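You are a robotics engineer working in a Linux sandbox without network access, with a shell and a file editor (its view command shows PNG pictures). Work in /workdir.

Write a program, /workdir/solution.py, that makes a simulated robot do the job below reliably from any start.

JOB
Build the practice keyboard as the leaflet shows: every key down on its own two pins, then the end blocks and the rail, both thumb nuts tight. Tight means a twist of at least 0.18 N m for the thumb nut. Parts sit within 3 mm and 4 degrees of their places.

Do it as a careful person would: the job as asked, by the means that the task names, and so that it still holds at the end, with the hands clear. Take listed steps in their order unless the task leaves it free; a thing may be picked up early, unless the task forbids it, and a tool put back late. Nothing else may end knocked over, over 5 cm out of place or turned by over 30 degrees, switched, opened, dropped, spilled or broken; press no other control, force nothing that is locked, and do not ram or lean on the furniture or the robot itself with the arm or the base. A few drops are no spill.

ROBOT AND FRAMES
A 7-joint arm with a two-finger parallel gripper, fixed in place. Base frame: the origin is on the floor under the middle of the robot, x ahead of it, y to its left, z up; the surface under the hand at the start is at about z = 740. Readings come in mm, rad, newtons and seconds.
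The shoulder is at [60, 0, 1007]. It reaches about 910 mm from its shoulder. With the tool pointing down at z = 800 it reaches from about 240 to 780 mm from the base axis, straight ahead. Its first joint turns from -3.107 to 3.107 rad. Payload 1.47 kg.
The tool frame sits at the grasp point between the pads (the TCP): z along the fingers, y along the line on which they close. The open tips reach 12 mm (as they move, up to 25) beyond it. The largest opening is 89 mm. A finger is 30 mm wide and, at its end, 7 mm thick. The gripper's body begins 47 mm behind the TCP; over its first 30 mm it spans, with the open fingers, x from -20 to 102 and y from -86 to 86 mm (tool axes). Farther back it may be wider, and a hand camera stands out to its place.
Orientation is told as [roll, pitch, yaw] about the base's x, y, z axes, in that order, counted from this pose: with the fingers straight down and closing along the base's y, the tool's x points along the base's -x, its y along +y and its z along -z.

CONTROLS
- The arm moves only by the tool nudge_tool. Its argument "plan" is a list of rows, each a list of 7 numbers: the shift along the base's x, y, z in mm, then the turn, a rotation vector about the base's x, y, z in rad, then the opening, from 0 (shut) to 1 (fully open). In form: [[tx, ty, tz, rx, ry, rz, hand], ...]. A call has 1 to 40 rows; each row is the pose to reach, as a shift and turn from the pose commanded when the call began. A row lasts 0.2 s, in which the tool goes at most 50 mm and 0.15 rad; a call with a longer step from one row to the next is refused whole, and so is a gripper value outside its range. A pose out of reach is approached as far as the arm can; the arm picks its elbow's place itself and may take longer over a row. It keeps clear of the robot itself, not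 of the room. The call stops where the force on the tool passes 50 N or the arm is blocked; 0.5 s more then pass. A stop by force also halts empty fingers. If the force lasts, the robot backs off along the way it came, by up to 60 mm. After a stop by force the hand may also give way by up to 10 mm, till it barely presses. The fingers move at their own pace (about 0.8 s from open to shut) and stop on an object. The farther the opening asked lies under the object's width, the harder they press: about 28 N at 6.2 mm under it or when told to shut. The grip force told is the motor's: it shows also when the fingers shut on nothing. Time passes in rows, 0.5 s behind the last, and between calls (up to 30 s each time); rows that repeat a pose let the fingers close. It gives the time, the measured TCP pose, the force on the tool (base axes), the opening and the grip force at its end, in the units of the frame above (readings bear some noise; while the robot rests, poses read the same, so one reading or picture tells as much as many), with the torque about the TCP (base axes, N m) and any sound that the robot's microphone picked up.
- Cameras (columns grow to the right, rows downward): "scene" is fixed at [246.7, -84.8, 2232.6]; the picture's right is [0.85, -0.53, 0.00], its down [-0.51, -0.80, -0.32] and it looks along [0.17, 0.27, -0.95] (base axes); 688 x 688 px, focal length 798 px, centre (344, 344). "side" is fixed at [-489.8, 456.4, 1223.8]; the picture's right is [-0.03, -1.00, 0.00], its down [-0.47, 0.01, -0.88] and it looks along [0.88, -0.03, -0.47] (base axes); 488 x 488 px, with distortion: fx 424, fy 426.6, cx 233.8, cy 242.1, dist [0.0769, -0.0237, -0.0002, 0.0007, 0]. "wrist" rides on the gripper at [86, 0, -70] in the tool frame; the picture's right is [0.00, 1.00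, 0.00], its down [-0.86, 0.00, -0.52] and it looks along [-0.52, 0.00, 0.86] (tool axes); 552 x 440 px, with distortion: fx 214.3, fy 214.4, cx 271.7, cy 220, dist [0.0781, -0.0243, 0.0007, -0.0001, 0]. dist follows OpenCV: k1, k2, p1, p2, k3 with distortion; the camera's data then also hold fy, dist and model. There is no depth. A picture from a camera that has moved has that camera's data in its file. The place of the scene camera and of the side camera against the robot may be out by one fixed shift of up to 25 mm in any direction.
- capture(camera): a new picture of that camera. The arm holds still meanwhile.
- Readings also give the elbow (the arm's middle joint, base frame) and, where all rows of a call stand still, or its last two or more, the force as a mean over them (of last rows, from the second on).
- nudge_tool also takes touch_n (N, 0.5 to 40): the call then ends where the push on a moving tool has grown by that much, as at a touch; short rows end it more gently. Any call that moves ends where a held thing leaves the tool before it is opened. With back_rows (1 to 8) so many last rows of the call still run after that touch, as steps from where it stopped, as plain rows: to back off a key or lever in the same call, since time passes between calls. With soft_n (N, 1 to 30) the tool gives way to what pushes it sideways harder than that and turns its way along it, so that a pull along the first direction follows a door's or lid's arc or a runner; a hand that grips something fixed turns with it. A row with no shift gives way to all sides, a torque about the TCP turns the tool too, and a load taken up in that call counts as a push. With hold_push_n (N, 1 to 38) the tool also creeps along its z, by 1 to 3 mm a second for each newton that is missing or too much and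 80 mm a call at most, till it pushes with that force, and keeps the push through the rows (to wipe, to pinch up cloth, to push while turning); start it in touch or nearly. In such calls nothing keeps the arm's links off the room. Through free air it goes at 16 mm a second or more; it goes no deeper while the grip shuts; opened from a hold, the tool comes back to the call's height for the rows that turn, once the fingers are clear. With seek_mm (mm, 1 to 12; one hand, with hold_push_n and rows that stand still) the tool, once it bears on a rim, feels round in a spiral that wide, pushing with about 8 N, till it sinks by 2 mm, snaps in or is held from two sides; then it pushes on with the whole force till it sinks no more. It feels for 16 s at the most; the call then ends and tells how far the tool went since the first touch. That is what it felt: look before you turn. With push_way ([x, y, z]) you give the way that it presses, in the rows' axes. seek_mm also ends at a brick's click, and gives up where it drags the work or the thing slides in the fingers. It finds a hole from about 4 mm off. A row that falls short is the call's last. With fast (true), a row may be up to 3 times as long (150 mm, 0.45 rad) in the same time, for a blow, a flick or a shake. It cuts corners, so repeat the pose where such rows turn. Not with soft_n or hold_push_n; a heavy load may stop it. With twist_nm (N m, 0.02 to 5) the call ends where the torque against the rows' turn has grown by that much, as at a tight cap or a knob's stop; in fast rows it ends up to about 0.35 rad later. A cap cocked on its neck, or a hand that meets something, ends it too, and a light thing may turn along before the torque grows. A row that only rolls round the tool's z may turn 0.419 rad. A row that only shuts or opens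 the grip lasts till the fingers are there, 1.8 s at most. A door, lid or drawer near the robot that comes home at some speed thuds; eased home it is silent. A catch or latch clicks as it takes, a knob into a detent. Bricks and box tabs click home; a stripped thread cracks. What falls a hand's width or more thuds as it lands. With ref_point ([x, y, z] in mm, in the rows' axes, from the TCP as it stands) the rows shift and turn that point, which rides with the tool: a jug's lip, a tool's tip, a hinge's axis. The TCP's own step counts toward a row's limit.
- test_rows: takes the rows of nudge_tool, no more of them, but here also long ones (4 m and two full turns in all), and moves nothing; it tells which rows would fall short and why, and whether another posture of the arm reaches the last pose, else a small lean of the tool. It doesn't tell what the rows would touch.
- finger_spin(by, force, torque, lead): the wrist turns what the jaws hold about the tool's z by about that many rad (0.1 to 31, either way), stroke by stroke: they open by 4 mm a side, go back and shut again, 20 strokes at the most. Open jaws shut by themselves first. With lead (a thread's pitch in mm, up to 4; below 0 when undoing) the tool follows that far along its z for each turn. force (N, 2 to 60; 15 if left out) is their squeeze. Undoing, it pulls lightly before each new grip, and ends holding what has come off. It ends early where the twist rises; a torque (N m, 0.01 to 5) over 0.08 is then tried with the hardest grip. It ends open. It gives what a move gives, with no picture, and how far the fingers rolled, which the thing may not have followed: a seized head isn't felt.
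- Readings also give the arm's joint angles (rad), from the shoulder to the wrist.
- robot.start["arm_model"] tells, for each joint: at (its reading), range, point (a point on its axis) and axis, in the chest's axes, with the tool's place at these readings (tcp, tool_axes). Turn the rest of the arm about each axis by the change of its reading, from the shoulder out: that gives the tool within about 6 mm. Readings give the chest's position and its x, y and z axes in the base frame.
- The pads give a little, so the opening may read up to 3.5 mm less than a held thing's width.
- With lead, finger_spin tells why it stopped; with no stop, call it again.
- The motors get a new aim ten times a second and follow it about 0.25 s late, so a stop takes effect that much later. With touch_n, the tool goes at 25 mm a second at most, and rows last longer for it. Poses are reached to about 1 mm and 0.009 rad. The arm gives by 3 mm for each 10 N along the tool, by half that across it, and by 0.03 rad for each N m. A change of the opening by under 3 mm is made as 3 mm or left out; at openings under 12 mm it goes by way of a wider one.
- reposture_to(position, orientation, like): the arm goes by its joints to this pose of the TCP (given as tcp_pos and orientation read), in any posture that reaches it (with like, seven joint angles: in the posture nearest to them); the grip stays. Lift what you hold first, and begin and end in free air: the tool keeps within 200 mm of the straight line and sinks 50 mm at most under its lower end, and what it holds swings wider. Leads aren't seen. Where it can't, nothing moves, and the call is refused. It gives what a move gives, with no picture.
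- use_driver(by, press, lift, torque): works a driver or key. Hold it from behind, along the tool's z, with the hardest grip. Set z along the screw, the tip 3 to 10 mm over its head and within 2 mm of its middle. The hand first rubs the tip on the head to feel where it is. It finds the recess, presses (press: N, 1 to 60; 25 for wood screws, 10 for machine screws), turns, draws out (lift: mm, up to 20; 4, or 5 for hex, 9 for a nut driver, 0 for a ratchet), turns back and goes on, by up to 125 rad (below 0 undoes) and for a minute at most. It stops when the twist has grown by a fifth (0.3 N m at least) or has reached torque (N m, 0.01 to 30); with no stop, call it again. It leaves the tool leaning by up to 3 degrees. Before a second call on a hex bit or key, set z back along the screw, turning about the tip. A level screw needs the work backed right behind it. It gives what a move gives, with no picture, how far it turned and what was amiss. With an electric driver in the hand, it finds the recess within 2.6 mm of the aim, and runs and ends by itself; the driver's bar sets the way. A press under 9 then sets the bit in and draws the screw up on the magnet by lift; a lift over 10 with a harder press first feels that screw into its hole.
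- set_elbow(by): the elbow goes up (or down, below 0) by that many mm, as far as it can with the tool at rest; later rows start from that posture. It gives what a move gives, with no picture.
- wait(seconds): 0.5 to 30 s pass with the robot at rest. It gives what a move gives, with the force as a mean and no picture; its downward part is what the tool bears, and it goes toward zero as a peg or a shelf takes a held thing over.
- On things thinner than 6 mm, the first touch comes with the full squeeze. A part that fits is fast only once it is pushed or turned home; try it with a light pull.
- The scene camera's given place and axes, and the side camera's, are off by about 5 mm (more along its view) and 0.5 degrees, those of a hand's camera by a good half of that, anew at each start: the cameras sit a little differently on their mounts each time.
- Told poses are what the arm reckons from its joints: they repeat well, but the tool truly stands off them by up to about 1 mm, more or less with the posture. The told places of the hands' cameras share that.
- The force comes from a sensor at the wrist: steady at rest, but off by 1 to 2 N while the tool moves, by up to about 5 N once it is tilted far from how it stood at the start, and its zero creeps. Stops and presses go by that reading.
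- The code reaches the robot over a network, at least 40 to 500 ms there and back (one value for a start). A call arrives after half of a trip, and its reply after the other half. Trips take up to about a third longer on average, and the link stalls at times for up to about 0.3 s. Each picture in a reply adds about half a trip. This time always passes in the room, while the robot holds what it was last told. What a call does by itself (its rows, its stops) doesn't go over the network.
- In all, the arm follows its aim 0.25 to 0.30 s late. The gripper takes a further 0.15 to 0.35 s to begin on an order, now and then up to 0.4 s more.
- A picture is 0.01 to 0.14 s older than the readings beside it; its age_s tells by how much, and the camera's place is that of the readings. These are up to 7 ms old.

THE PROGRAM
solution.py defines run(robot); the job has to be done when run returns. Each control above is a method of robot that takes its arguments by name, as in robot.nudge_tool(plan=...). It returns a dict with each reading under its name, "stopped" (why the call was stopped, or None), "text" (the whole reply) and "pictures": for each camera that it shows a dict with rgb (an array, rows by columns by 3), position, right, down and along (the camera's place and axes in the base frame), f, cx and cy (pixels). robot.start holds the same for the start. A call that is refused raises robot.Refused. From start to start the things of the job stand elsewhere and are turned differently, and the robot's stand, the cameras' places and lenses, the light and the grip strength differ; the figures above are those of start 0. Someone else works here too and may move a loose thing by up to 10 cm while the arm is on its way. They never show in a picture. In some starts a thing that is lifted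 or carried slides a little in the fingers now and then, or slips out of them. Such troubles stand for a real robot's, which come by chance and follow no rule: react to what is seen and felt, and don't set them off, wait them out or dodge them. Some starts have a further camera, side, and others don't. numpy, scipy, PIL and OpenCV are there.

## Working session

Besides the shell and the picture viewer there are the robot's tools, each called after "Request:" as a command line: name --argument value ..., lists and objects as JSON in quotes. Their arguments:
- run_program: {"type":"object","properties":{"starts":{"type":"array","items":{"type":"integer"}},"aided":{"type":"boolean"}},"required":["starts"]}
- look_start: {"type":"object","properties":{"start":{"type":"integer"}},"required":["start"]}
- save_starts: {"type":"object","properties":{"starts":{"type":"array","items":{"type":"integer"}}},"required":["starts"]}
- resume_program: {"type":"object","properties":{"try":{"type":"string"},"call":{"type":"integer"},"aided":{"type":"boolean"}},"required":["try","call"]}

Start 0 reads:
clock: 0.0
tcp_pos: [235.0, 333.0, 1048.7]
orientation: [-0.002, -0.002, -0.004]
ft_force: [0.0, 0.0, 0.0]
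ft_torque: [0.0, 0.0, 0.0]
gripper_width: 88.8
finger_force: 0.0
joint angles: [1.096, -0.349, -0.005, 2.157, -0.005, 1.335, -2.047]
elbow: [37.1, -46.1, 1300.0]
chest position: [0.1, 0.0, 1007.0]
chest axes: [[1.0, 0.0002, 0.0], [-0.0002, 1.0, 0.0], [0.0, 0.0, 1.0]]
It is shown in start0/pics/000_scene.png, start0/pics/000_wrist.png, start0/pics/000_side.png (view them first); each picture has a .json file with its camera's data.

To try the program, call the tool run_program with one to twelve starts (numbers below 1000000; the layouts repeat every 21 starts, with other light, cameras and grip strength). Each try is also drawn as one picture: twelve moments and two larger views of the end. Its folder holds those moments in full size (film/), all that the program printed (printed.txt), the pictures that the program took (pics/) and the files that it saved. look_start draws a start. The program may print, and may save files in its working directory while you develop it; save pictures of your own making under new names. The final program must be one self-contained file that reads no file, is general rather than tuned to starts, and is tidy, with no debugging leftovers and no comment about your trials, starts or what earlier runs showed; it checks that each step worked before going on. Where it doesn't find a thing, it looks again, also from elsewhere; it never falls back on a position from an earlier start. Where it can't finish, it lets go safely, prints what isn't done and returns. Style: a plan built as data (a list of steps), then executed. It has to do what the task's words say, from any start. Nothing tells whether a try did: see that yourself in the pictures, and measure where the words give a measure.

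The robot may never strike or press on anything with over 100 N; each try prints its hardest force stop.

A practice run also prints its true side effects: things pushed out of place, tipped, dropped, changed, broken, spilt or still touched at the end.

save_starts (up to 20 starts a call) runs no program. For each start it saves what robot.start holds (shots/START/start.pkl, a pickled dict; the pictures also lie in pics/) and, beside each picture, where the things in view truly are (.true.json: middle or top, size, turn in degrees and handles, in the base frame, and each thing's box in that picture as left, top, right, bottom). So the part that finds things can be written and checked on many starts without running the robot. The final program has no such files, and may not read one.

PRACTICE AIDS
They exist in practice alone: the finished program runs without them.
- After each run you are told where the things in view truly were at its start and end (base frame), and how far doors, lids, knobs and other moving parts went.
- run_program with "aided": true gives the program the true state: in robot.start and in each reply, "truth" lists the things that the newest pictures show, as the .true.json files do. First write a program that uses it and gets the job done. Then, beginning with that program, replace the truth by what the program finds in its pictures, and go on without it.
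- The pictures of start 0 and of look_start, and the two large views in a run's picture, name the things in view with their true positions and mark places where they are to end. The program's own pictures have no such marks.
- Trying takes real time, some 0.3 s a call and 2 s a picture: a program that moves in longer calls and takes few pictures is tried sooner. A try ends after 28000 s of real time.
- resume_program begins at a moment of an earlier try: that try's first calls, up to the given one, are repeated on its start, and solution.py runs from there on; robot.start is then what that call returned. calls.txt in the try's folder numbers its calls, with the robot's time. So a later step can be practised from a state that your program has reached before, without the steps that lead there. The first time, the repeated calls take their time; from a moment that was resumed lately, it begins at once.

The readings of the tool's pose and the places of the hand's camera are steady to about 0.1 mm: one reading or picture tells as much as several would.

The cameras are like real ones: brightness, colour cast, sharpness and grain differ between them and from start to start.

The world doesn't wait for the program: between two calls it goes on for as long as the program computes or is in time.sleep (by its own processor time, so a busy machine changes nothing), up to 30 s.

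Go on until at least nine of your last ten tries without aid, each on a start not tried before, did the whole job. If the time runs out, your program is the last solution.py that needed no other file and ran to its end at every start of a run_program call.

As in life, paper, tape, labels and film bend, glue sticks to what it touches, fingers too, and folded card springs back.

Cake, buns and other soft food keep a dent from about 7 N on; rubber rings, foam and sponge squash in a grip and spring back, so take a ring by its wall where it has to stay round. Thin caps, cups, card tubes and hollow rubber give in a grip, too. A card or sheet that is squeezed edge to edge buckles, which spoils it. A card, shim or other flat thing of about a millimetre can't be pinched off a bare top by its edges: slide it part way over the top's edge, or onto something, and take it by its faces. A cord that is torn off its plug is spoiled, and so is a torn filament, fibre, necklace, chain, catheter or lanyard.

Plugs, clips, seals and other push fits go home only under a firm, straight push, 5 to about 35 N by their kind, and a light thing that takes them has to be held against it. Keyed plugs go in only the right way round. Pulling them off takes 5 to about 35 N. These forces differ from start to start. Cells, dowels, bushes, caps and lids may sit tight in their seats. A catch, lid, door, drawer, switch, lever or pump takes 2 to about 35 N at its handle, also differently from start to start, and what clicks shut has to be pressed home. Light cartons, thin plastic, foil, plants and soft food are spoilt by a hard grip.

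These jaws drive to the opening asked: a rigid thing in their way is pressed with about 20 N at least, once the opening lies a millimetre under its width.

```bash
cd /workdir; ls -laR . | head -50; for f in start0/pics/*.json; do echo $f; cat $f; echo; done; nproc; free -g; python3 -c "import cv2, scipy, numpy; print(cv2.__version__, scipy.__version__, numpy.__version__)"; pip list 2>/dev/null
```

```text
.:
total 16
drwxr-xr-x  4 agent agent 4096 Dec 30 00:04 .
drwxr-xr-x 22 root  root  4096 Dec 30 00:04 ..
drwxr-xr-x  2 agent agent 4096 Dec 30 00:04 pics
drwxr-xr-x  3 agent agent 4096 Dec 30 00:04 start0

./pics:
total 8
drwxr-xr-x 2 agent agent 4096 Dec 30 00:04 .
drwxr-xr-x 4 agent agent 4096 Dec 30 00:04 ..

./start0:
total 12
drwxr-xr-x 3 agent agent 4096 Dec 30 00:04 .
drwxr-xr-x 4 agent agent 4096 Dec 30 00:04 ..
drwxr-xr-x 2 agent agent 4096 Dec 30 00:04 pics

./start0/pics:
total 1268
drwxr-xr-x 2 agent agent   4096 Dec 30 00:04 .
drwxr-xr-x 3 agent agent   4096 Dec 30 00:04 ..
-rw-r--r-- 1 agent agent    195 Jan  1  1970 000_scene.json
-rw-r--r-- 1 agent agent 591476 Jan  1  1970 000_scene.png
-rw-r--r-- 1 agent agent    276 Jan  1  1970 000_side.json
-rw-r--r-- 1 agent agent 347941 Jan  1  1970 000_side.png
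-rw-r--r-- 1 agent agent    274 Jan  1  1970 000_wrist.json
-rw-r--r-- 1 agent agent 332758 Jan  1  1970 000_wrist.png
start0/pics/000_scene.json
{"position": [246.7, -84.8, 2232.6], "right": [0.8456, -0.5338, 0.0], "down": [-0.5063, -0.802, -0.3168], "along": [0.1691, 0.2679, -0.9485], "f": 797.7, "cx": 344.0, "cy": 344.0, "age_s": 0.041}
start0/pics/000_side.json
{"position": [-489.8, 456.4, 1223.8], "right": [-0.0299, -0.9996, 0.0], "down": [-0.466, 0.0139, -0.8847], "along": [0.8843, -0.0265, -0.4663], "f": 424.0, "cx": 233.8, "cy": 242.1, "fy": 426.6, "dist": [0.0769, -0.0237, -0.0002, 0.0007, 0], "model": "radial", "age_s": 0.079}
start0/pics/000_wrist.json
{"position": [148.7, 333.7, 1119.7], "right": [0.0029, 1.0, -0.0015], "down": [0.8551, -0.0017, 0.5186], "along": [0.5186, -0.0028, -0.8551], "f": 214.3, "cx": 271.7, "cy": 220.0, "fy": 214.4, "dist": [0.0781, -0.0243, 0.0007, -0.0001, 0], "model": "radial", "age_s": 0.025}
2
               total        used        free      shared  buff/cache   available
Mem:               3           0           3           0           0           3
Swap:              0           0           0
4.12.0 1.16.1 2.3.5
```

View /workdir/start0/pics/000_scene.png

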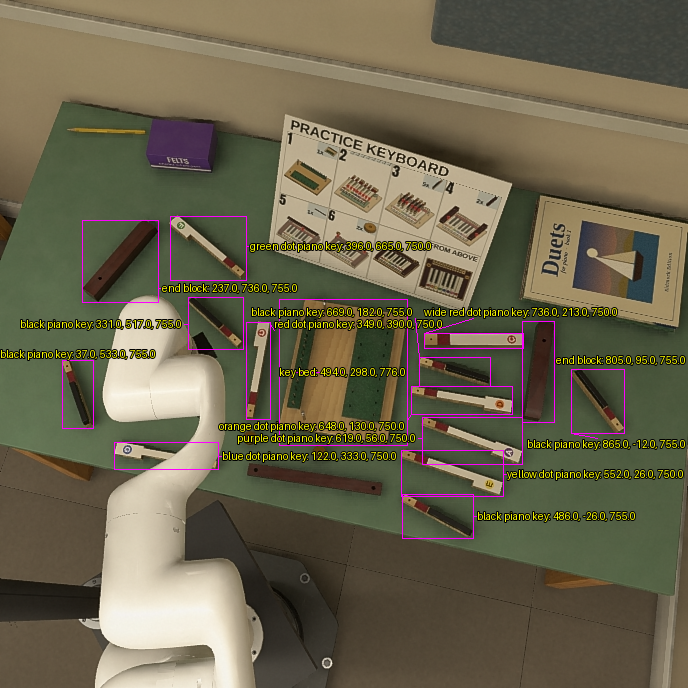

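View /workdir/start0/pics/000_wrist.png

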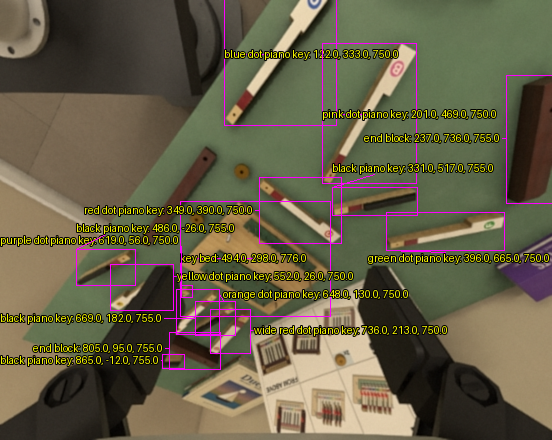

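View /workdir/start0/pics/000_side.png

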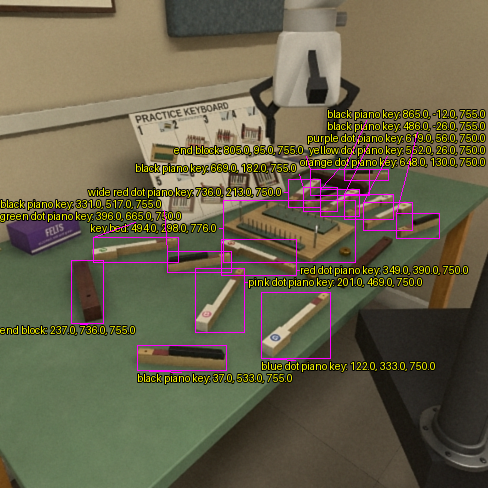

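Request:
save_starts --starts '[0,1,2,3,4,5,6,7,8,9,10,11,12,13,14,15,16,17,18,19]'

```text
shots/0: start.pkl, pics/000_scene.true.json, pics/000_wrist.true.json, pics/000_side.true.json
shots/1: start.pkl, pics/000_scene.true.json, pics/000_wrist.true.json, pics/000_side.true.json
shots/2: start.pkl, pics/000_scene.true.json, pics/000_wrist.true.json, pics/000_side.true.json
shots/3: start.pkl, pics/000_scene.true.json, pics/000_wrist.true.json, pics/000_side.true.json
shots/4: start.pkl, pics/000_scene.true.json, pics/000_wrist.true.json, pics/000_side.true.json
shots/5: start.pkl, pics/000_scene.true.json, pics/000_wrist.true.json, pics/000_side.true.json
shots/6: start.pkl, pics/000_scene.true.json, pics/000_wrist.true.json, pics/000_side.true.json
shots/7: start.pkl, pics/000_scene.true.json, pics/000_wrist.true.json, pics/000_side.true.json
shots/8: start.pkl, pics/000_scene.true.json, pics/000_wrist.true.json, pics/000_side.true.json
shots/9: start.pkl, pics/000_scene.true.json, pics/000_wrist.true.json, pics/000_side.true.json
shots/10: start.pkl, pics/000_scene.true.json, pics/000_wrist.true.json, pics/000_side.true.json
shots/11: start.pkl, pics/000_scene.true.json, pics/000_wrist.true.json, pics/000_side.true.json
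shots/12: start.pkl, pics/000_scene.true.json, pics/000_wrist.true.json, pics/000_side.true.json
shots/13: start.pkl, pics/000_scene.true.json, pics/000_wrist.true.json, pics/000_side.true.json
shots/14: start.pkl, pics/000_scene.true.json, pics/000_wrist.true.json, pics/000_side.true.json
shots/15: start.pkl, pics/000_scene.true.json, pics/000_wrist.true.json, pics/000_side.true.json
shots/16: start.pkl, pics/000_scene.true.json, pics/000_wrist.true.json, pics/000_side.true.json
shots/17: start.pkl, pics/000_scene.true.json, pics/000_wrist.true.json, pics/000_side.true.json
shots/18: start.pkl, pics/000_scene.true.json, pics/000_wrist.true.json, pics/000_side.true.json
shots/19: start.pkl, pics/000_scene.true.json, pics/000_wrist.true.json, pics/000_side.true.json
```

```bash
cd /workdir; ls -R shots | head -40; ls pics | head; cat shots/0/pics/*scene.true.json 2>/dev/null || find . -name "*.true.json" | head
```

```text
shots:
0
1
10
11
12
13
14
15
16
17
18
19
2
3
4
5
6
7
8
9

shots/0:
pics
start.pkl

shots/0/pics:
000_scene.json
000_scene.png
000_scene.true.json
000_side.json
000_side.png
000_side.true.json
000_wrist.json
000_wrist.png
000_wrist.true.json

shots/1:
pics
start.pkl
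{"time_s": 0.0, "things": [{"name": "key bed", "centre": [494.0, 298.0, 776.0], "size": [260.0, 206.0, 72.0], "yaw": 48.0, "tilt": 0, "foot_top_z": [740.0, 812.0], "box": [279, 299, 407, 445]}, {"name": "red dot piano key", "centre": [349.0, 390.0, 750.0], "size": [22.0, 190.0, 20.0], "yaw": 140.0, "tilt": 0, "foot_top_z": [740.0, 760.0], "box": [246, 322, 270, 419]}, {"name": "orange dot piano key", "centre": [648.0, 130.0, 750.0], "size": [22.0, 190.0, 20.0], "yaw": 47.0, "tilt": 0, "foot_top_z": [740.0, 760.0], "box": [411, 386, 512, 414]}, {"name": "yellow dot piano key", "centre": [552.0, 26.0, 750.0], "size": [22.0, 190.0, 20.0], "yaw": 39.0, "tilt": 0, "foot_top_z": [740.0, 760.0], "box": [401, 450, 503, 496]}, {"name": "green dot piano key", "centre": [396.0, 665.0, 750.0], "size": [22.0, 190.0, 20.0], "yaw": -164.0, "tilt": 0, "foot_top_z": [740.0, 760.0], "box": [170, 216, 246, 280]}, {"name": "blue dot piano key", "centre": [122.0, 333.0, 750.0], "size": [22.0, 190.0, 20.0], "yaw": -133.0, "tilt": 0, "foot_top_z": [740.0, 760.0], "box": [114, 442, 218, 469]}, {"name": "purple dot piano key", "centre": [619.0, 56.0, 750.0], "size": [22.0, 190.0, 20.0], "yaw": 37.0, "tilt": 0, "foot_top_z": [740.0, 760.0], "box": [422, 417, 522, 464]}, {"name": "pink dot piano key", "centre": [201.0, 469.0, 750.0], "size": [22.0, 190.0, 20.0], "yaw": -112.0, "tilt": 0, "foot_top_z": [740.0, 760.0]}, {"name": "wide red dot piano key", "centre": [736.0, 213.0, 750.0], "size": [22.0, 190.0, 20.0], "yaw": 57.0, "tilt": 0, "foot_top_z": [740.0, 760.0], "box": [424, 333, 523, 348]}, {"name": "black piano key", "centre": [37.0, 533.0, 755.0], "size": [12.0, 138.0, 31.0], "yaw": -9.0, "tilt": 0, "foot_top_z": [740.0, 771.0], "box": [62, 360, 93, 428]}, {"name": "black piano key", "centre":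 [331.0, 517.0, 755.0], "size": [12.0, 138.0, 31.0], "yaw": -165.0, "tilt": 0, "foot_top_z": [740.0, 771.0], "box": [188, 297, 243, 349]}, {"name": "black piano key", "centre": [486.0, -26.0, 755.0], "size": [12.0, 138.0, 31.0], "yaw": 29.0, "tilt": 0, "foot_top_z": [740.0, 771.0], "box": [402, 494, 473, 538]}, {"name": "black piano key", "centre": [669.0, 182.0, 755.0], "size": [12.0, 138.0, 31.0], "yaw": 40.0, "tilt": 0, "foot_top_z": [740.0, 771.0], "box": [419, 357, 490, 386]}, {"name": "black piano key", "centre": [865.0, -12.0, 755.0], "size": [12.0, 138.0, 31.0], "yaw": -180.0, "tilt": 0, "foot_top_z": [740.0, 771.0], "box": [571, 369, 624, 433]}, {"name": "end block", "centre": [237.0, 736.0, 755.0], "size": [30.0, 190.0, 31.0], "yaw": 113.0, "tilt": 0, "foot_top_z": [740.0, 771.0], "box": [82, 220, 158, 302]}, {"name": "end block", "centre": [805.0, 95.0, 755.0], "size": [30.0, 190.0, 31.0], "yaw": -45.0, "tilt": 0, "foot_top_z": [740.0, 771.0], "box": [522, 321, 554, 422]}]}
```

```bash
cd /workdir; python3 -c "
import pickle,numpy as np
s=pickle.load(open('shots/0/start.pkl','rb'))
def sh(x,d=0):
    if isinstance(x,dict):
        for k,v in x.items():
            if isinstance(v,dict): print(' '*d,k); sh(v,d+2)
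            elif isinstance(v,np.ndarray) and v.size>30: print(' '*d,k,v.shape,v.dtype)
            else: print(' '*d,k,repr(v))
sh(s)
"
python3 -c "
import cv2,numpy as np
ims=[cv2.imread(f'shots/{i}/pics/000_scene.png') for i in range(20)]
print([i.shape for i in ims])
ims=[cv2.resize(i,(688,688)) for i in ims]
for k in range(2):
    a=ims[k*6:k*6+6]
    cv2.imwrite(f'pics/m{k}.png',np.vstack([np.hstack(a[:3]),np.hstack(a[3:])]))
im=cv2.imread('shots/0/pics/000_scene.png')
cv2.imwrite('pics/z.png',cv2.resize(im[100:520,230:560],None,fx=3.5,fy=3.5,interpolation=cv2.INTER_CUBIC))
"
```

```text
 stopped None
 text 'clock: 0.0\ntcp_pos: [235.0, 333.0, 1048.7]\norientation: [-0.002, -0.002, -0.004]\nft_force: [0.0, 0.0, 0.0]\nft_torque: [0.0, 0.0, 0.0]\ngripper_width: 88.8\nfinger_force: 0.0\njoint angles: [1.096, -0.349, -0.005, 2.157, -0.005, 1.335, -2.047]\nelbow: [37.1, -46.1, 1300.0]\nchest position: [0.1, 0.0, 1007.0]\nchest axes: [[1.0, 0.0002, 0.0], [-0.0002, 1.0, 0.0], [0.0, 0.0, 1.0]]'
 clock 0.0
 tcp_pos [235.0, 333.0, 1048.7]
 orientation [-0.002, -0.002, -0.004]
 ft_force [0.0, 0.0, 0.0]
 ft_torque [0.0, 0.0, 0.0]
 gripper_width 88.8
 finger_force 0.0
 joint angles [1.096, -0.349, -0.005, 2.157, -0.005, 1.335, -2.047]
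 elbow [37.1, -46.1, 1300.0]
 chest position [0.1, 0.0, 1007.0]
 chest axes [[1.0, 0.0002, 0.0], [-0.0002, 1.0, 0.0], [0.0, 0.0, 1.0]]
 pictures
   scene
     position array([ 246.7,  -84.8, 2232.6])
     right array([ 0.8456, -0.5338,  0.    ])
     down array([-0.5063, -0.802 , -0.3168])
     along array([ 0.1691,  0.2679, -0.9485])
     f 797.7
     cx 344.0
     cy 344.0
     age_s 0.041
     rgb (688, 688, 3) uint8
   wrist
     position array([ 148.7,  333.7, 1119.7])
     right array([ 0.0029,  1.    , -0.0015])
     down array([ 0.8551, -0.0017,  0.5186])
     along array([ 0.5186, -0.0028, -0.8551])
     f 214.3
     cx 271.7
     cy 220.0
     fy 214.4
     dist array([ 0.0781, -0.0243,  0.0007, -0.0001,  0.    ])
     model 'radial'
     age_s 0.025
     rgb (440, 552, 3) uint8
   side
     position array([-489.8,  456.4, 1223.8])
     right array([-0.0299, -0.9996,  0.    ])
     down array([-0.466 ,  0.0139, -0.8847])
     along array([ 0.8843, -0.0265, -0.4663])
     f 424.0
     cx 233.8
     cy 242.1
     fy 426.6
     dist array([ 0.0769, -0.0237, -0.0002,  0.0007,  0.    ])
     model 'radial'
     age_s 0.079
     rgb (488, 488, 3) uint8
 arm_model
   at [1.09554, -0.34976, -0.00559, 2.15705, -0.00454, 1.33448, -2.0464]
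   range [[-3.05433, 3.05433], [-2.02458, 2.05949], [-3.05433, 3.05433], [-0.05236, 3.15905], [-3.05433, 3.05433], [-1.65806, 3.10669], [-3.05433, 3.05433]]
   point [[60.0, 0.0, 0.0], [60.0, 0.0, 0.0], [14.1, -89.3, 275.3], [36.9, -45.6, 293.2], [199.2, 265.8, 288.3], [199.2, 265.8, 288.3], [234.4, 333.1, 191.3]]
   axis [[0.0, 0.0, 1.0], [-0.8892, 0.4576, 0.0], [-0.1568, -0.3047, 0.9394], [-0.8868, 0.4622, 0.0019], [0.449, 0.8623, -0.2343], [-0.8873, 0.4613, -0.0025], [0.0022, -0.0013, -1.0]]
   slides [False, False, False, False, False, False, False]
   tcp [234.8, 332.9, 41.5]
   tool_axes [[-1.0, 0.0038, -0.0022], [0.0038, 1.0, -0.0013], [0.0022, -0.0013, -1.0]]
[(688, 688, 3), (688, 688, 3), (688, 688, 3), (688, 688, 3), (688, 688, 3), (688, 688, 3), (688, 688, 3), (688, 688, 3), (688, 688, 3), (688, 688, 3), (688, 688, 3), (688, 688, 3), (688, 688, 3), (688, 688, 3), (688, 688, 3), (688, 688, 3), (688, 688, 3), (688, 688, 3), (688, 688, 3), (688, 688, 3)]
```

View /workdir/pics/m0.png

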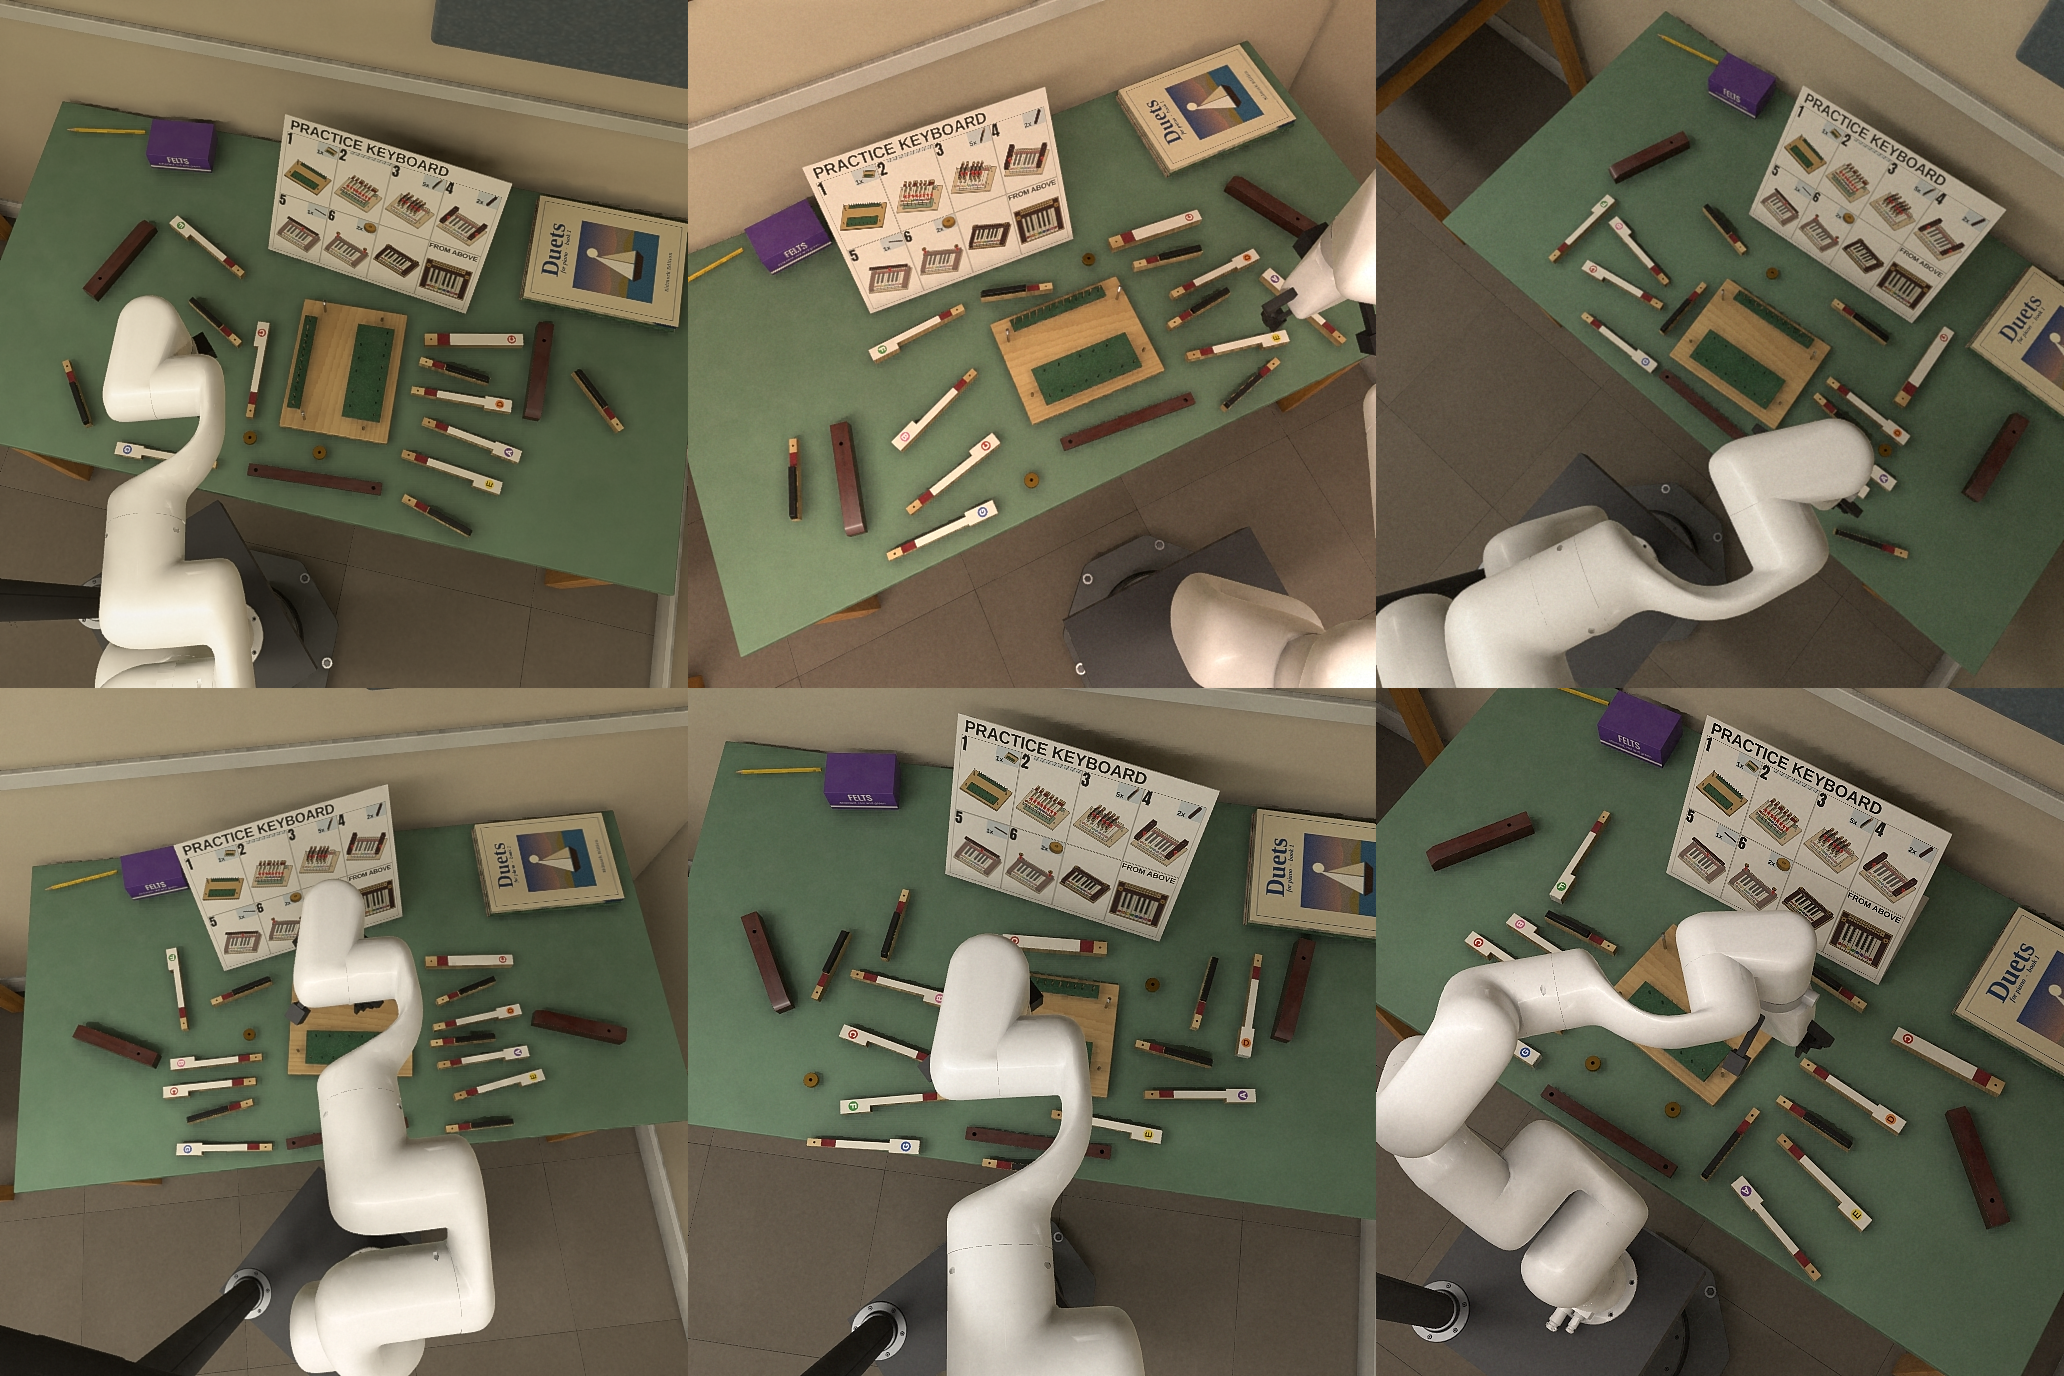

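View /workdir/pics/z.png

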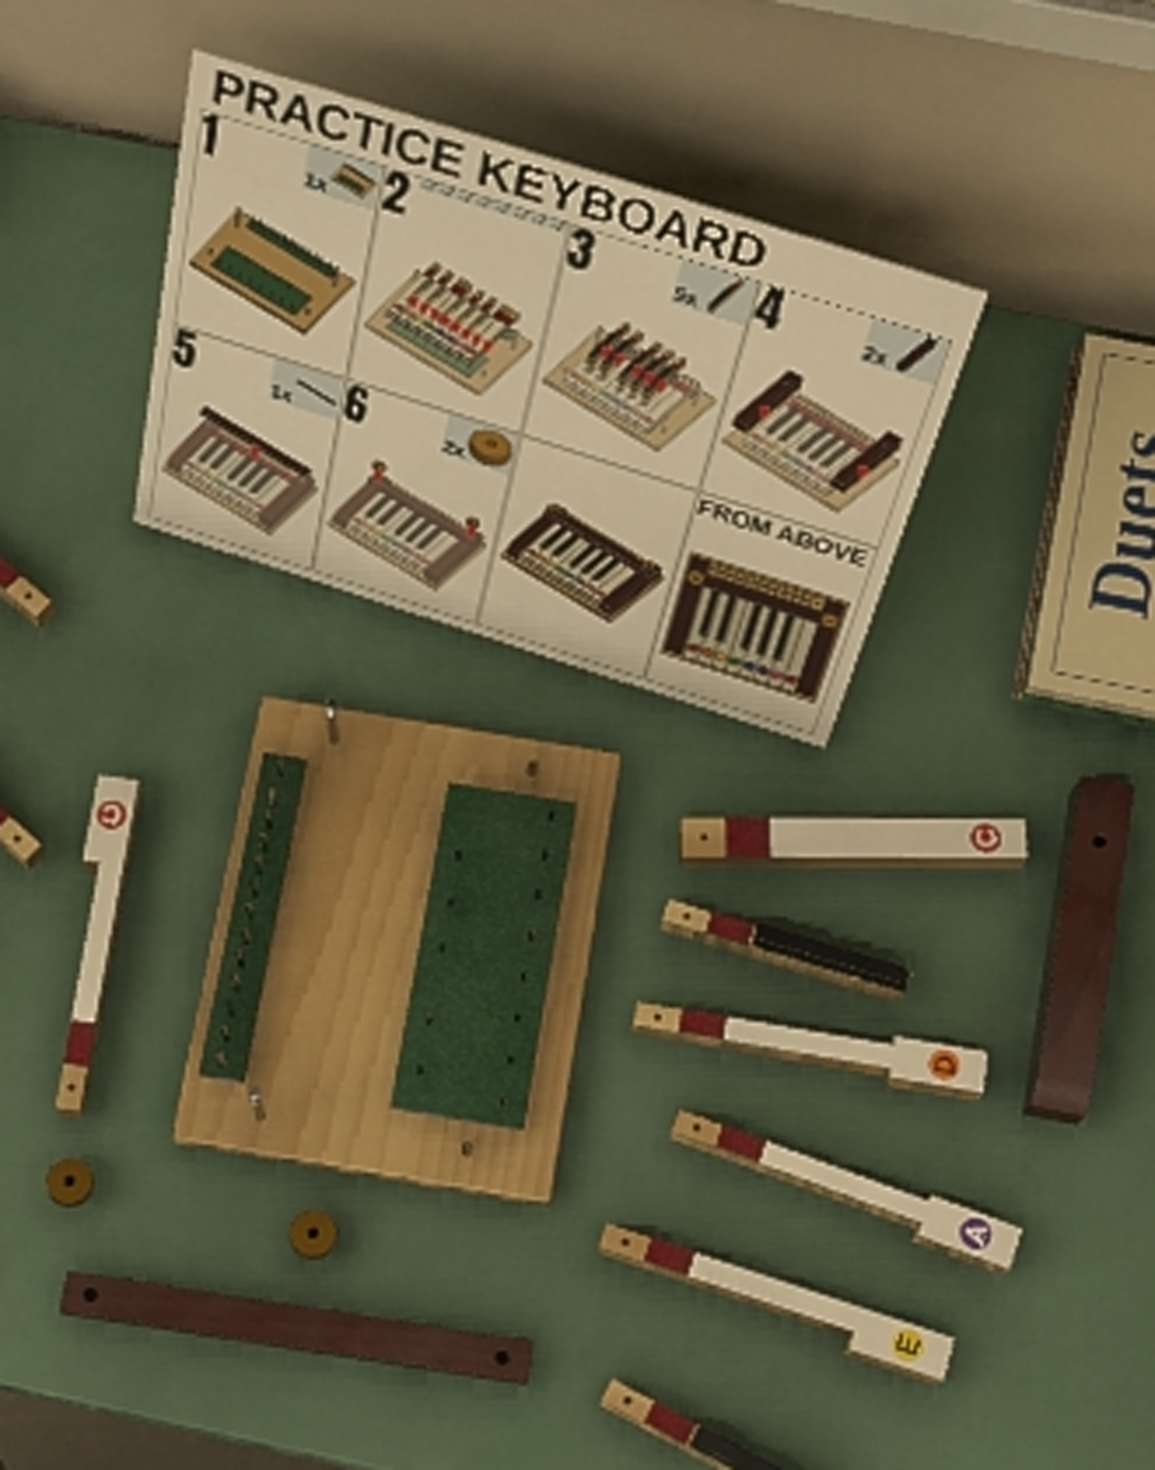

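Request:
save_starts --starts '[20,21,22,23,24,25,26,27,28,29,30,31,32,33,34,35,36,37,38,39]'

```text
shots/20: start.pkl, pics/000_scene.true.json, pics/000_wrist.true.json, pics/000_side.true.json
shots/21: start.pkl, pics/000_scene.true.json, pics/000_wrist.true.json, pics/000_side.true.json
shots/22: start.pkl, pics/000_scene.true.json, pics/000_wrist.true.json, pics/000_side.true.json
shots/23: start.pkl, pics/000_scene.true.json, pics/000_wrist.true.json, pics/000_side.true.json
shots/24: start.pkl, pics/000_scene.true.json, pics/000_wrist.true.json, pics/000_side.true.json
shots/25: start.pkl, pics/000_scene.true.json, pics/000_wrist.true.json, pics/000_side.true.json
shots/26: start.pkl, pics/000_scene.true.json, pics/000_wrist.true.json, pics/000_side.true.json
shots/27: start.pkl, pics/000_scene.true.json, pics/000_wrist.true.json, pics/000_side.true.json
shots/28: start.pkl, pics/000_scene.true.json, pics/000_wrist.true.json, pics/000_side.true.json
shots/29: start.pkl, pics/000_scene.true.json, pics/000_wrist.true.json, pics/000_side.true.json
shots/30: start.pkl, pics/000_scene.true.json, pics/000_wrist.true.json, pics/000_side.true.json
shots/31: start.pkl, pics/000_scene.true.json, pics/000_wrist.true.json, pics/000_side.true.json
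shots/32: start.pkl, pics/000_scene.true.json, pics/000_wrist.true.json, pics/000_side.true.json
shots/33: start.pkl, pics/000_scene.true.json, pics/000_wrist.true.json, pics/000_side.true.json
shots/34: start.pkl, pics/000_scene.true.json, pics/000_wrist.true.json, pics/000_side.true.json
shots/35: start.pkl, pics/000_scene.true.json, pics/000_wrist.true.json, pics/000_side.true.json
shots/36: start.pkl, pics/000_scene.true.json, pics/000_wrist.true.json, pics/000_side.true.json
shots/37: start.pkl, pics/000_scene.true.json, pics/000_wrist.true.json, pics/000_side.true.json
shots/38: start.pkl, pics/000_scene.true.json, pics/000_wrist.true.json, pics/000_side.true.json
shots/39: start.pkl, pics/000_scene.true.json, pics/000_wrist.true.json, pics/000_side.true.json
```

```bash
cd /workdir; python3 -c "
import pickle,json,numpy as np,glob
for i in range(24):
    s=pickle.load(open(f'shots/{i}/start.pkl','rb'))
    T={}
    names=set()
    th=[]
    for f in sorted(glob.glob(f'shots/{i}/pics/*.true.json')):
        for t in json.load(open(f))['things']:
            k=(t['name'],tuple(t['centre']))
            if k not in names: names.add(k); th.append(t)
    bed=[t for t in th if t['name']=='key bed']
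    r=[np.hypot(*t['centre'][:2]) for t in th]
    p=s['pictures']
    print(i,'tcp',s['tcp_pos'],s['orientation'],'chest',s['chest position'],'bed',bed and (bed[0]['centre'],bed[0]['yaw'],bed[0]['foot_top_z']),'r %.0f %.0f'%(min(r),max(r)),len(th),list(p),'f',p['scene']['f'],p['wrist']['f'],p['wrist']['rgb'].shape, np.round(p['scene']['position']))
print(set(t['name'] for t in th))
"
python3 -c "
import cv2,numpy as np
ims=[cv2.imread(f'shots/{i}/pics/000_scene.png') for i in range(6,21)]
ims=[cv2.resize(i,(400,400),interpolation=cv2.INTER_AREA) for i in ims]
cv2.imwrite(f'pics/m1.png',np.vstack([np.hstack(ims[k*5:k*5+5]) for k in range(3)]))
"
```

```text
0 tcp [235.0, 333.0, 1048.7] [-0.002, -0.002, -0.004] chest [0.1, 0.0, 1007.0] bed ([494.0, 298.0, 776.0], 48.0, [740.0, 812.0]) r 355 865 16 ['scene', 'wrist', 'side'] f 797.7 214.3 (440, 552, 3) [ 247.  -85. 2233.]
1 tcp [395.2, -240.7, 1065.7] [0.0, -0.002, -0.001] chest [0.1, 0.1, 1007.0] bed ([570.0, -8.0, 776.0], -92.0, [740.0, 812.0]) r 454 832 16 ['scene', 'wrist', 'side'] f 630.8 214.3 (440, 552, 3) [ 225.  212. 1847.]
2 tcp [370.4, -118.8, 1073.1] [-0.002, 0.0, -0.002] chest [-0.3, -0.2, 1007.0] bed ([536.0, 87.0, 776.0], -86.0, [740.0, 812.0]) r 485 918 16 ['scene', 'wrist', 'side'] f 579.9 214.3 (440, 552, 3) [ 284.  -78. 1903.]
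3 tcp [401.3, 352.3, 1036.7] [0.0, 0.0, 0.0] chest [-0.1, 0.2, 1007.0] bed ([428.0, 345.0, 776.0], -52.0, [740.0, 812.0]) r 390 748 16 ['scene', 'wrist', 'side'] f 566.1 214.3 (440, 552, 3) [ 171.  140. 1909.]
4 tcp [315.1, 381.3, 1050.5] [0.0, 0.002, 0.0] chest [-0.0, 0.1, 1007.2] bed ([407.0, 407.0, 776.0], -45.0, [740.0, 812.0]) r 334 835 16 ['scene', 'wrist', 'side'] f 664.1 214.3 (440, 552, 3) [ 218.  195. 1908.]
5 tcp [460.1, -51.8, 1007.5] [0.0, 0.0, 0.0] chest [0.0, -0.3, 1006.9] bed ([500.0, 115.0, 776.0], -97.0, [740.0, 812.0]) r 332 833 16 ['scene', 'wrist', 'side'] f 945.1 214.3 (440, 552, 3) [  61. -233. 2214.]
6 tcp [445.9, 280.0, 988.1] [0.0, 0.0, 0.0] chest [-0.0, 0.2, 1007.1] bed ([413.0, 438.0, 776.0], -45.0, [740.0, 812.0]) r 362 889 16 ['scene', 'wrist', 'side'] f 748.4 214.3 (440, 552, 3) [  36.    8. 2194.]
7 tcp [441.8, -216.0, 1019.2] [0.0, 0.0, -0.002] chest [0.1, 0.1, 1007.1] bed ([460.0, 56.0, 776.0], -87.0, [740.0, 812.0]) r 350 764 16 ['scene', 'wrist', 'side'] f 839.4 214.3 (440, 552, 3) [ 342.  307. 2252.]
8 tcp [461.4, 42.0, 1028.7] [0.002, -0.002, 0.0] chest [0.1, 0.1, 1007.1] bed ([524.0, 135.0, 776.0], -90.0, [740.0, 812.0]) r 314 897 16 ['scene', 'wrist', 'side'] f 780.0 214.3 (440, 552, 3) [ 116.  124. 2237.]
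9 tcp [411.1, 325.2, 1030.7] [0.0, 0.0, 0.002] chest [-0.2, 0.1, 1007.1] bed ([417.0, 348.0, 776.0], -44.0, [740.0, 812.0]) r 434 814 16 ['scene', 'wrist', 'side'] f 589.5 214.3 (440, 552, 3) [ 178.  225. 1899.]
10 tcp [191.5, 381.8, 1017.7] [0.0, 0.0, 0.002] chest [-0.0, -0.3, 1006.9] bed ([403.0, 380.0, 776.0], -49.0, [740.0, 812.0]) r 382 790 16 ['scene', 'wrist', 'side'] f 750.2 214.3 (440, 552, 3) [ -90.  180. 2208.]
11 tcp [442.9, 298.3, 1037.8] [0.0, 0.0, 0.0] chest [-0.2, -0.0, 1007.0] bed ([503.0, -38.0, 776.0], 9.0, [740.0, 812.0]) r 401 808 16 ['scene', 'wrist', 'side'] f 698.4 214.3 (440, 552, 3) [ 208. -249. 1922.]
12 tcp [403.8, 349.7, 1052.7] [0.0, 0.0, 0.0] chest [-0.1, 0.1, 1007.1] bed ([472.0, 337.0, 776.0], -132.0, [740.0, 812.0]) r 424 820 16 ['scene', 'wrist', 'side'] f 611.1 214.3 (440, 552, 3) [ 160.  232. 1902.]
13 tcp [443.7, -133.0, 1046.5] [0.0, 0.0, 0.0] chest [0.0, 0.2, 1007.0] bed ([537.0, -43.0, 776.0], 86.0, [740.0, 812.0]) r 341 857 16 ['scene', 'wrist', 'side'] f 597.5 214.3 (440, 552, 3) [ 684.  102. 1931.]
14 tcp [428.9, -174.1, 1012.9] [0.0, 0.0, -0.002] chest [0.0, 0.2, 1007.1] bed ([475.0, -200.0, 776.0], -90.0, [740.0, 812.0]) r 293 891 16 ['scene', 'wrist', 'side'] f 776.8 214.3 (440, 552, 3) [  20. -350. 2199.]
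15 tcp [360.1, 311.6, 995.2] [0.0, 0.0, 0.002] chest [0.1, -0.1, 1006.9] bed ([295.0, 422.0, 776.0], -53.0, [740.0, 812.0]) r 426 869 16 ['scene', 'wrist', 'side'] f 714.7 214.3 (440, 552, 3) [ 227.  180. 1891.]
16 tcp [454.2, 91.2, 1092.5] [0.0, -0.002, -0.002] chest [-0.0, 0.2, 1007.0] bed ([496.0, 19.0, 776.0], -92.0, [740.0, 812.0]) r 294 740 16 ['scene', 'wrist', 'side'] f 595.5 214.3 (440, 552, 3) [ 672.    0. 1896.]
17 tcp [306.7, -385.6, 999.8] [0.0, 0.0, 0.0] chest [-0.1, -0.1, 1007.0] bed ([260.0, -421.0, 776.0], -132.0, [740.0, 812.0]) r 368 726 16 ['scene', 'wrist', 'side'] f 856.6 214.3 (440, 552, 3) [ 309. -490. 2266.]
18 tcp [463.1, 1.3, 1012.0] [0.0, 0.0, 0.001] chest [0.1, 0.0, 1006.9] bed ([475.0, 0.0, 776.0], -90.0, [740.0, 812.0]) r 354 786 16 ['scene', 'wrist', 'side'] f 725.1 214.3 (440, 552, 3) [2.000e+00 1.900e+02 2.166e+03]
19 tcp [360.8, 115.7, 1065.6] [0.0, 0.0, 0.0] chest [0.0, -0.1, 1006.9] bed ([419.0, 401.0, 776.0], -49.0, [740.0, 812.0]) r 426 822 16 ['scene', 'wrist', 'side'] f 584.4 214.3 (440, 552, 3) [ 198.  283. 1908.]
20 tcp [397.4, -331.6, 1081.8] [0.0, 0.0, 0.0] chest [-0.1, 0.0, 1007.1] bed ([398.0, -322.0, 776.0], -139.0, [740.0, 812.0]) r 327 875 16 ['scene', 'wrist', 'side'] f 834.7 214.3 (440, 552, 3) [ -33. -208. 2225.]
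21 tcp [410.8, 213.4, 1049.5] [0.005, 0.004, -0.004] chest [-0.0, 0.0, 1007.1] bed ([494.0, 298.0, 776.0], 48.0, [740.0, 812.0]) r 355 865 16 ['scene', 'wrist', 'side'] f 588.0 214.3 (440, 552, 3) [ 221.  196. 1918.]
22 tcp [411.7, 107.9, 1064.7] [0.0, 0.0, -0.002] chest [-0.2, -0.0, 1006.9] bed ([570.0, -8.0, 776.0], -92.0, [740.0, 812.0]) r 454 832 16 ['scene', 'wrist', 'side'] f 786.3 214.3 (440, 552, 3) [  72. -157. 2176.]
23 tcp [503.6, 15.8, 1005.5] [0.002, -0.002, 0.0] chest [-0.0, -0.1, 1006.9] bed ([536.0, 87.0, 776.0], -86.0, [740.0, 812.0]) r 485 918 16 ['scene', 'wrist', 'side'] f 595.4 214.3 (440, 552, 3) [ 315.  -93. 1909.]
{'orange dot piano key', 'end block', 'wide red dot piano key', 'black piano key', 'purple dot piano key', 'yellow dot piano key', 'blue dot piano key', 'green dot piano key', 'pink dot piano key', 'red dot piano key', 'key bed'}
```

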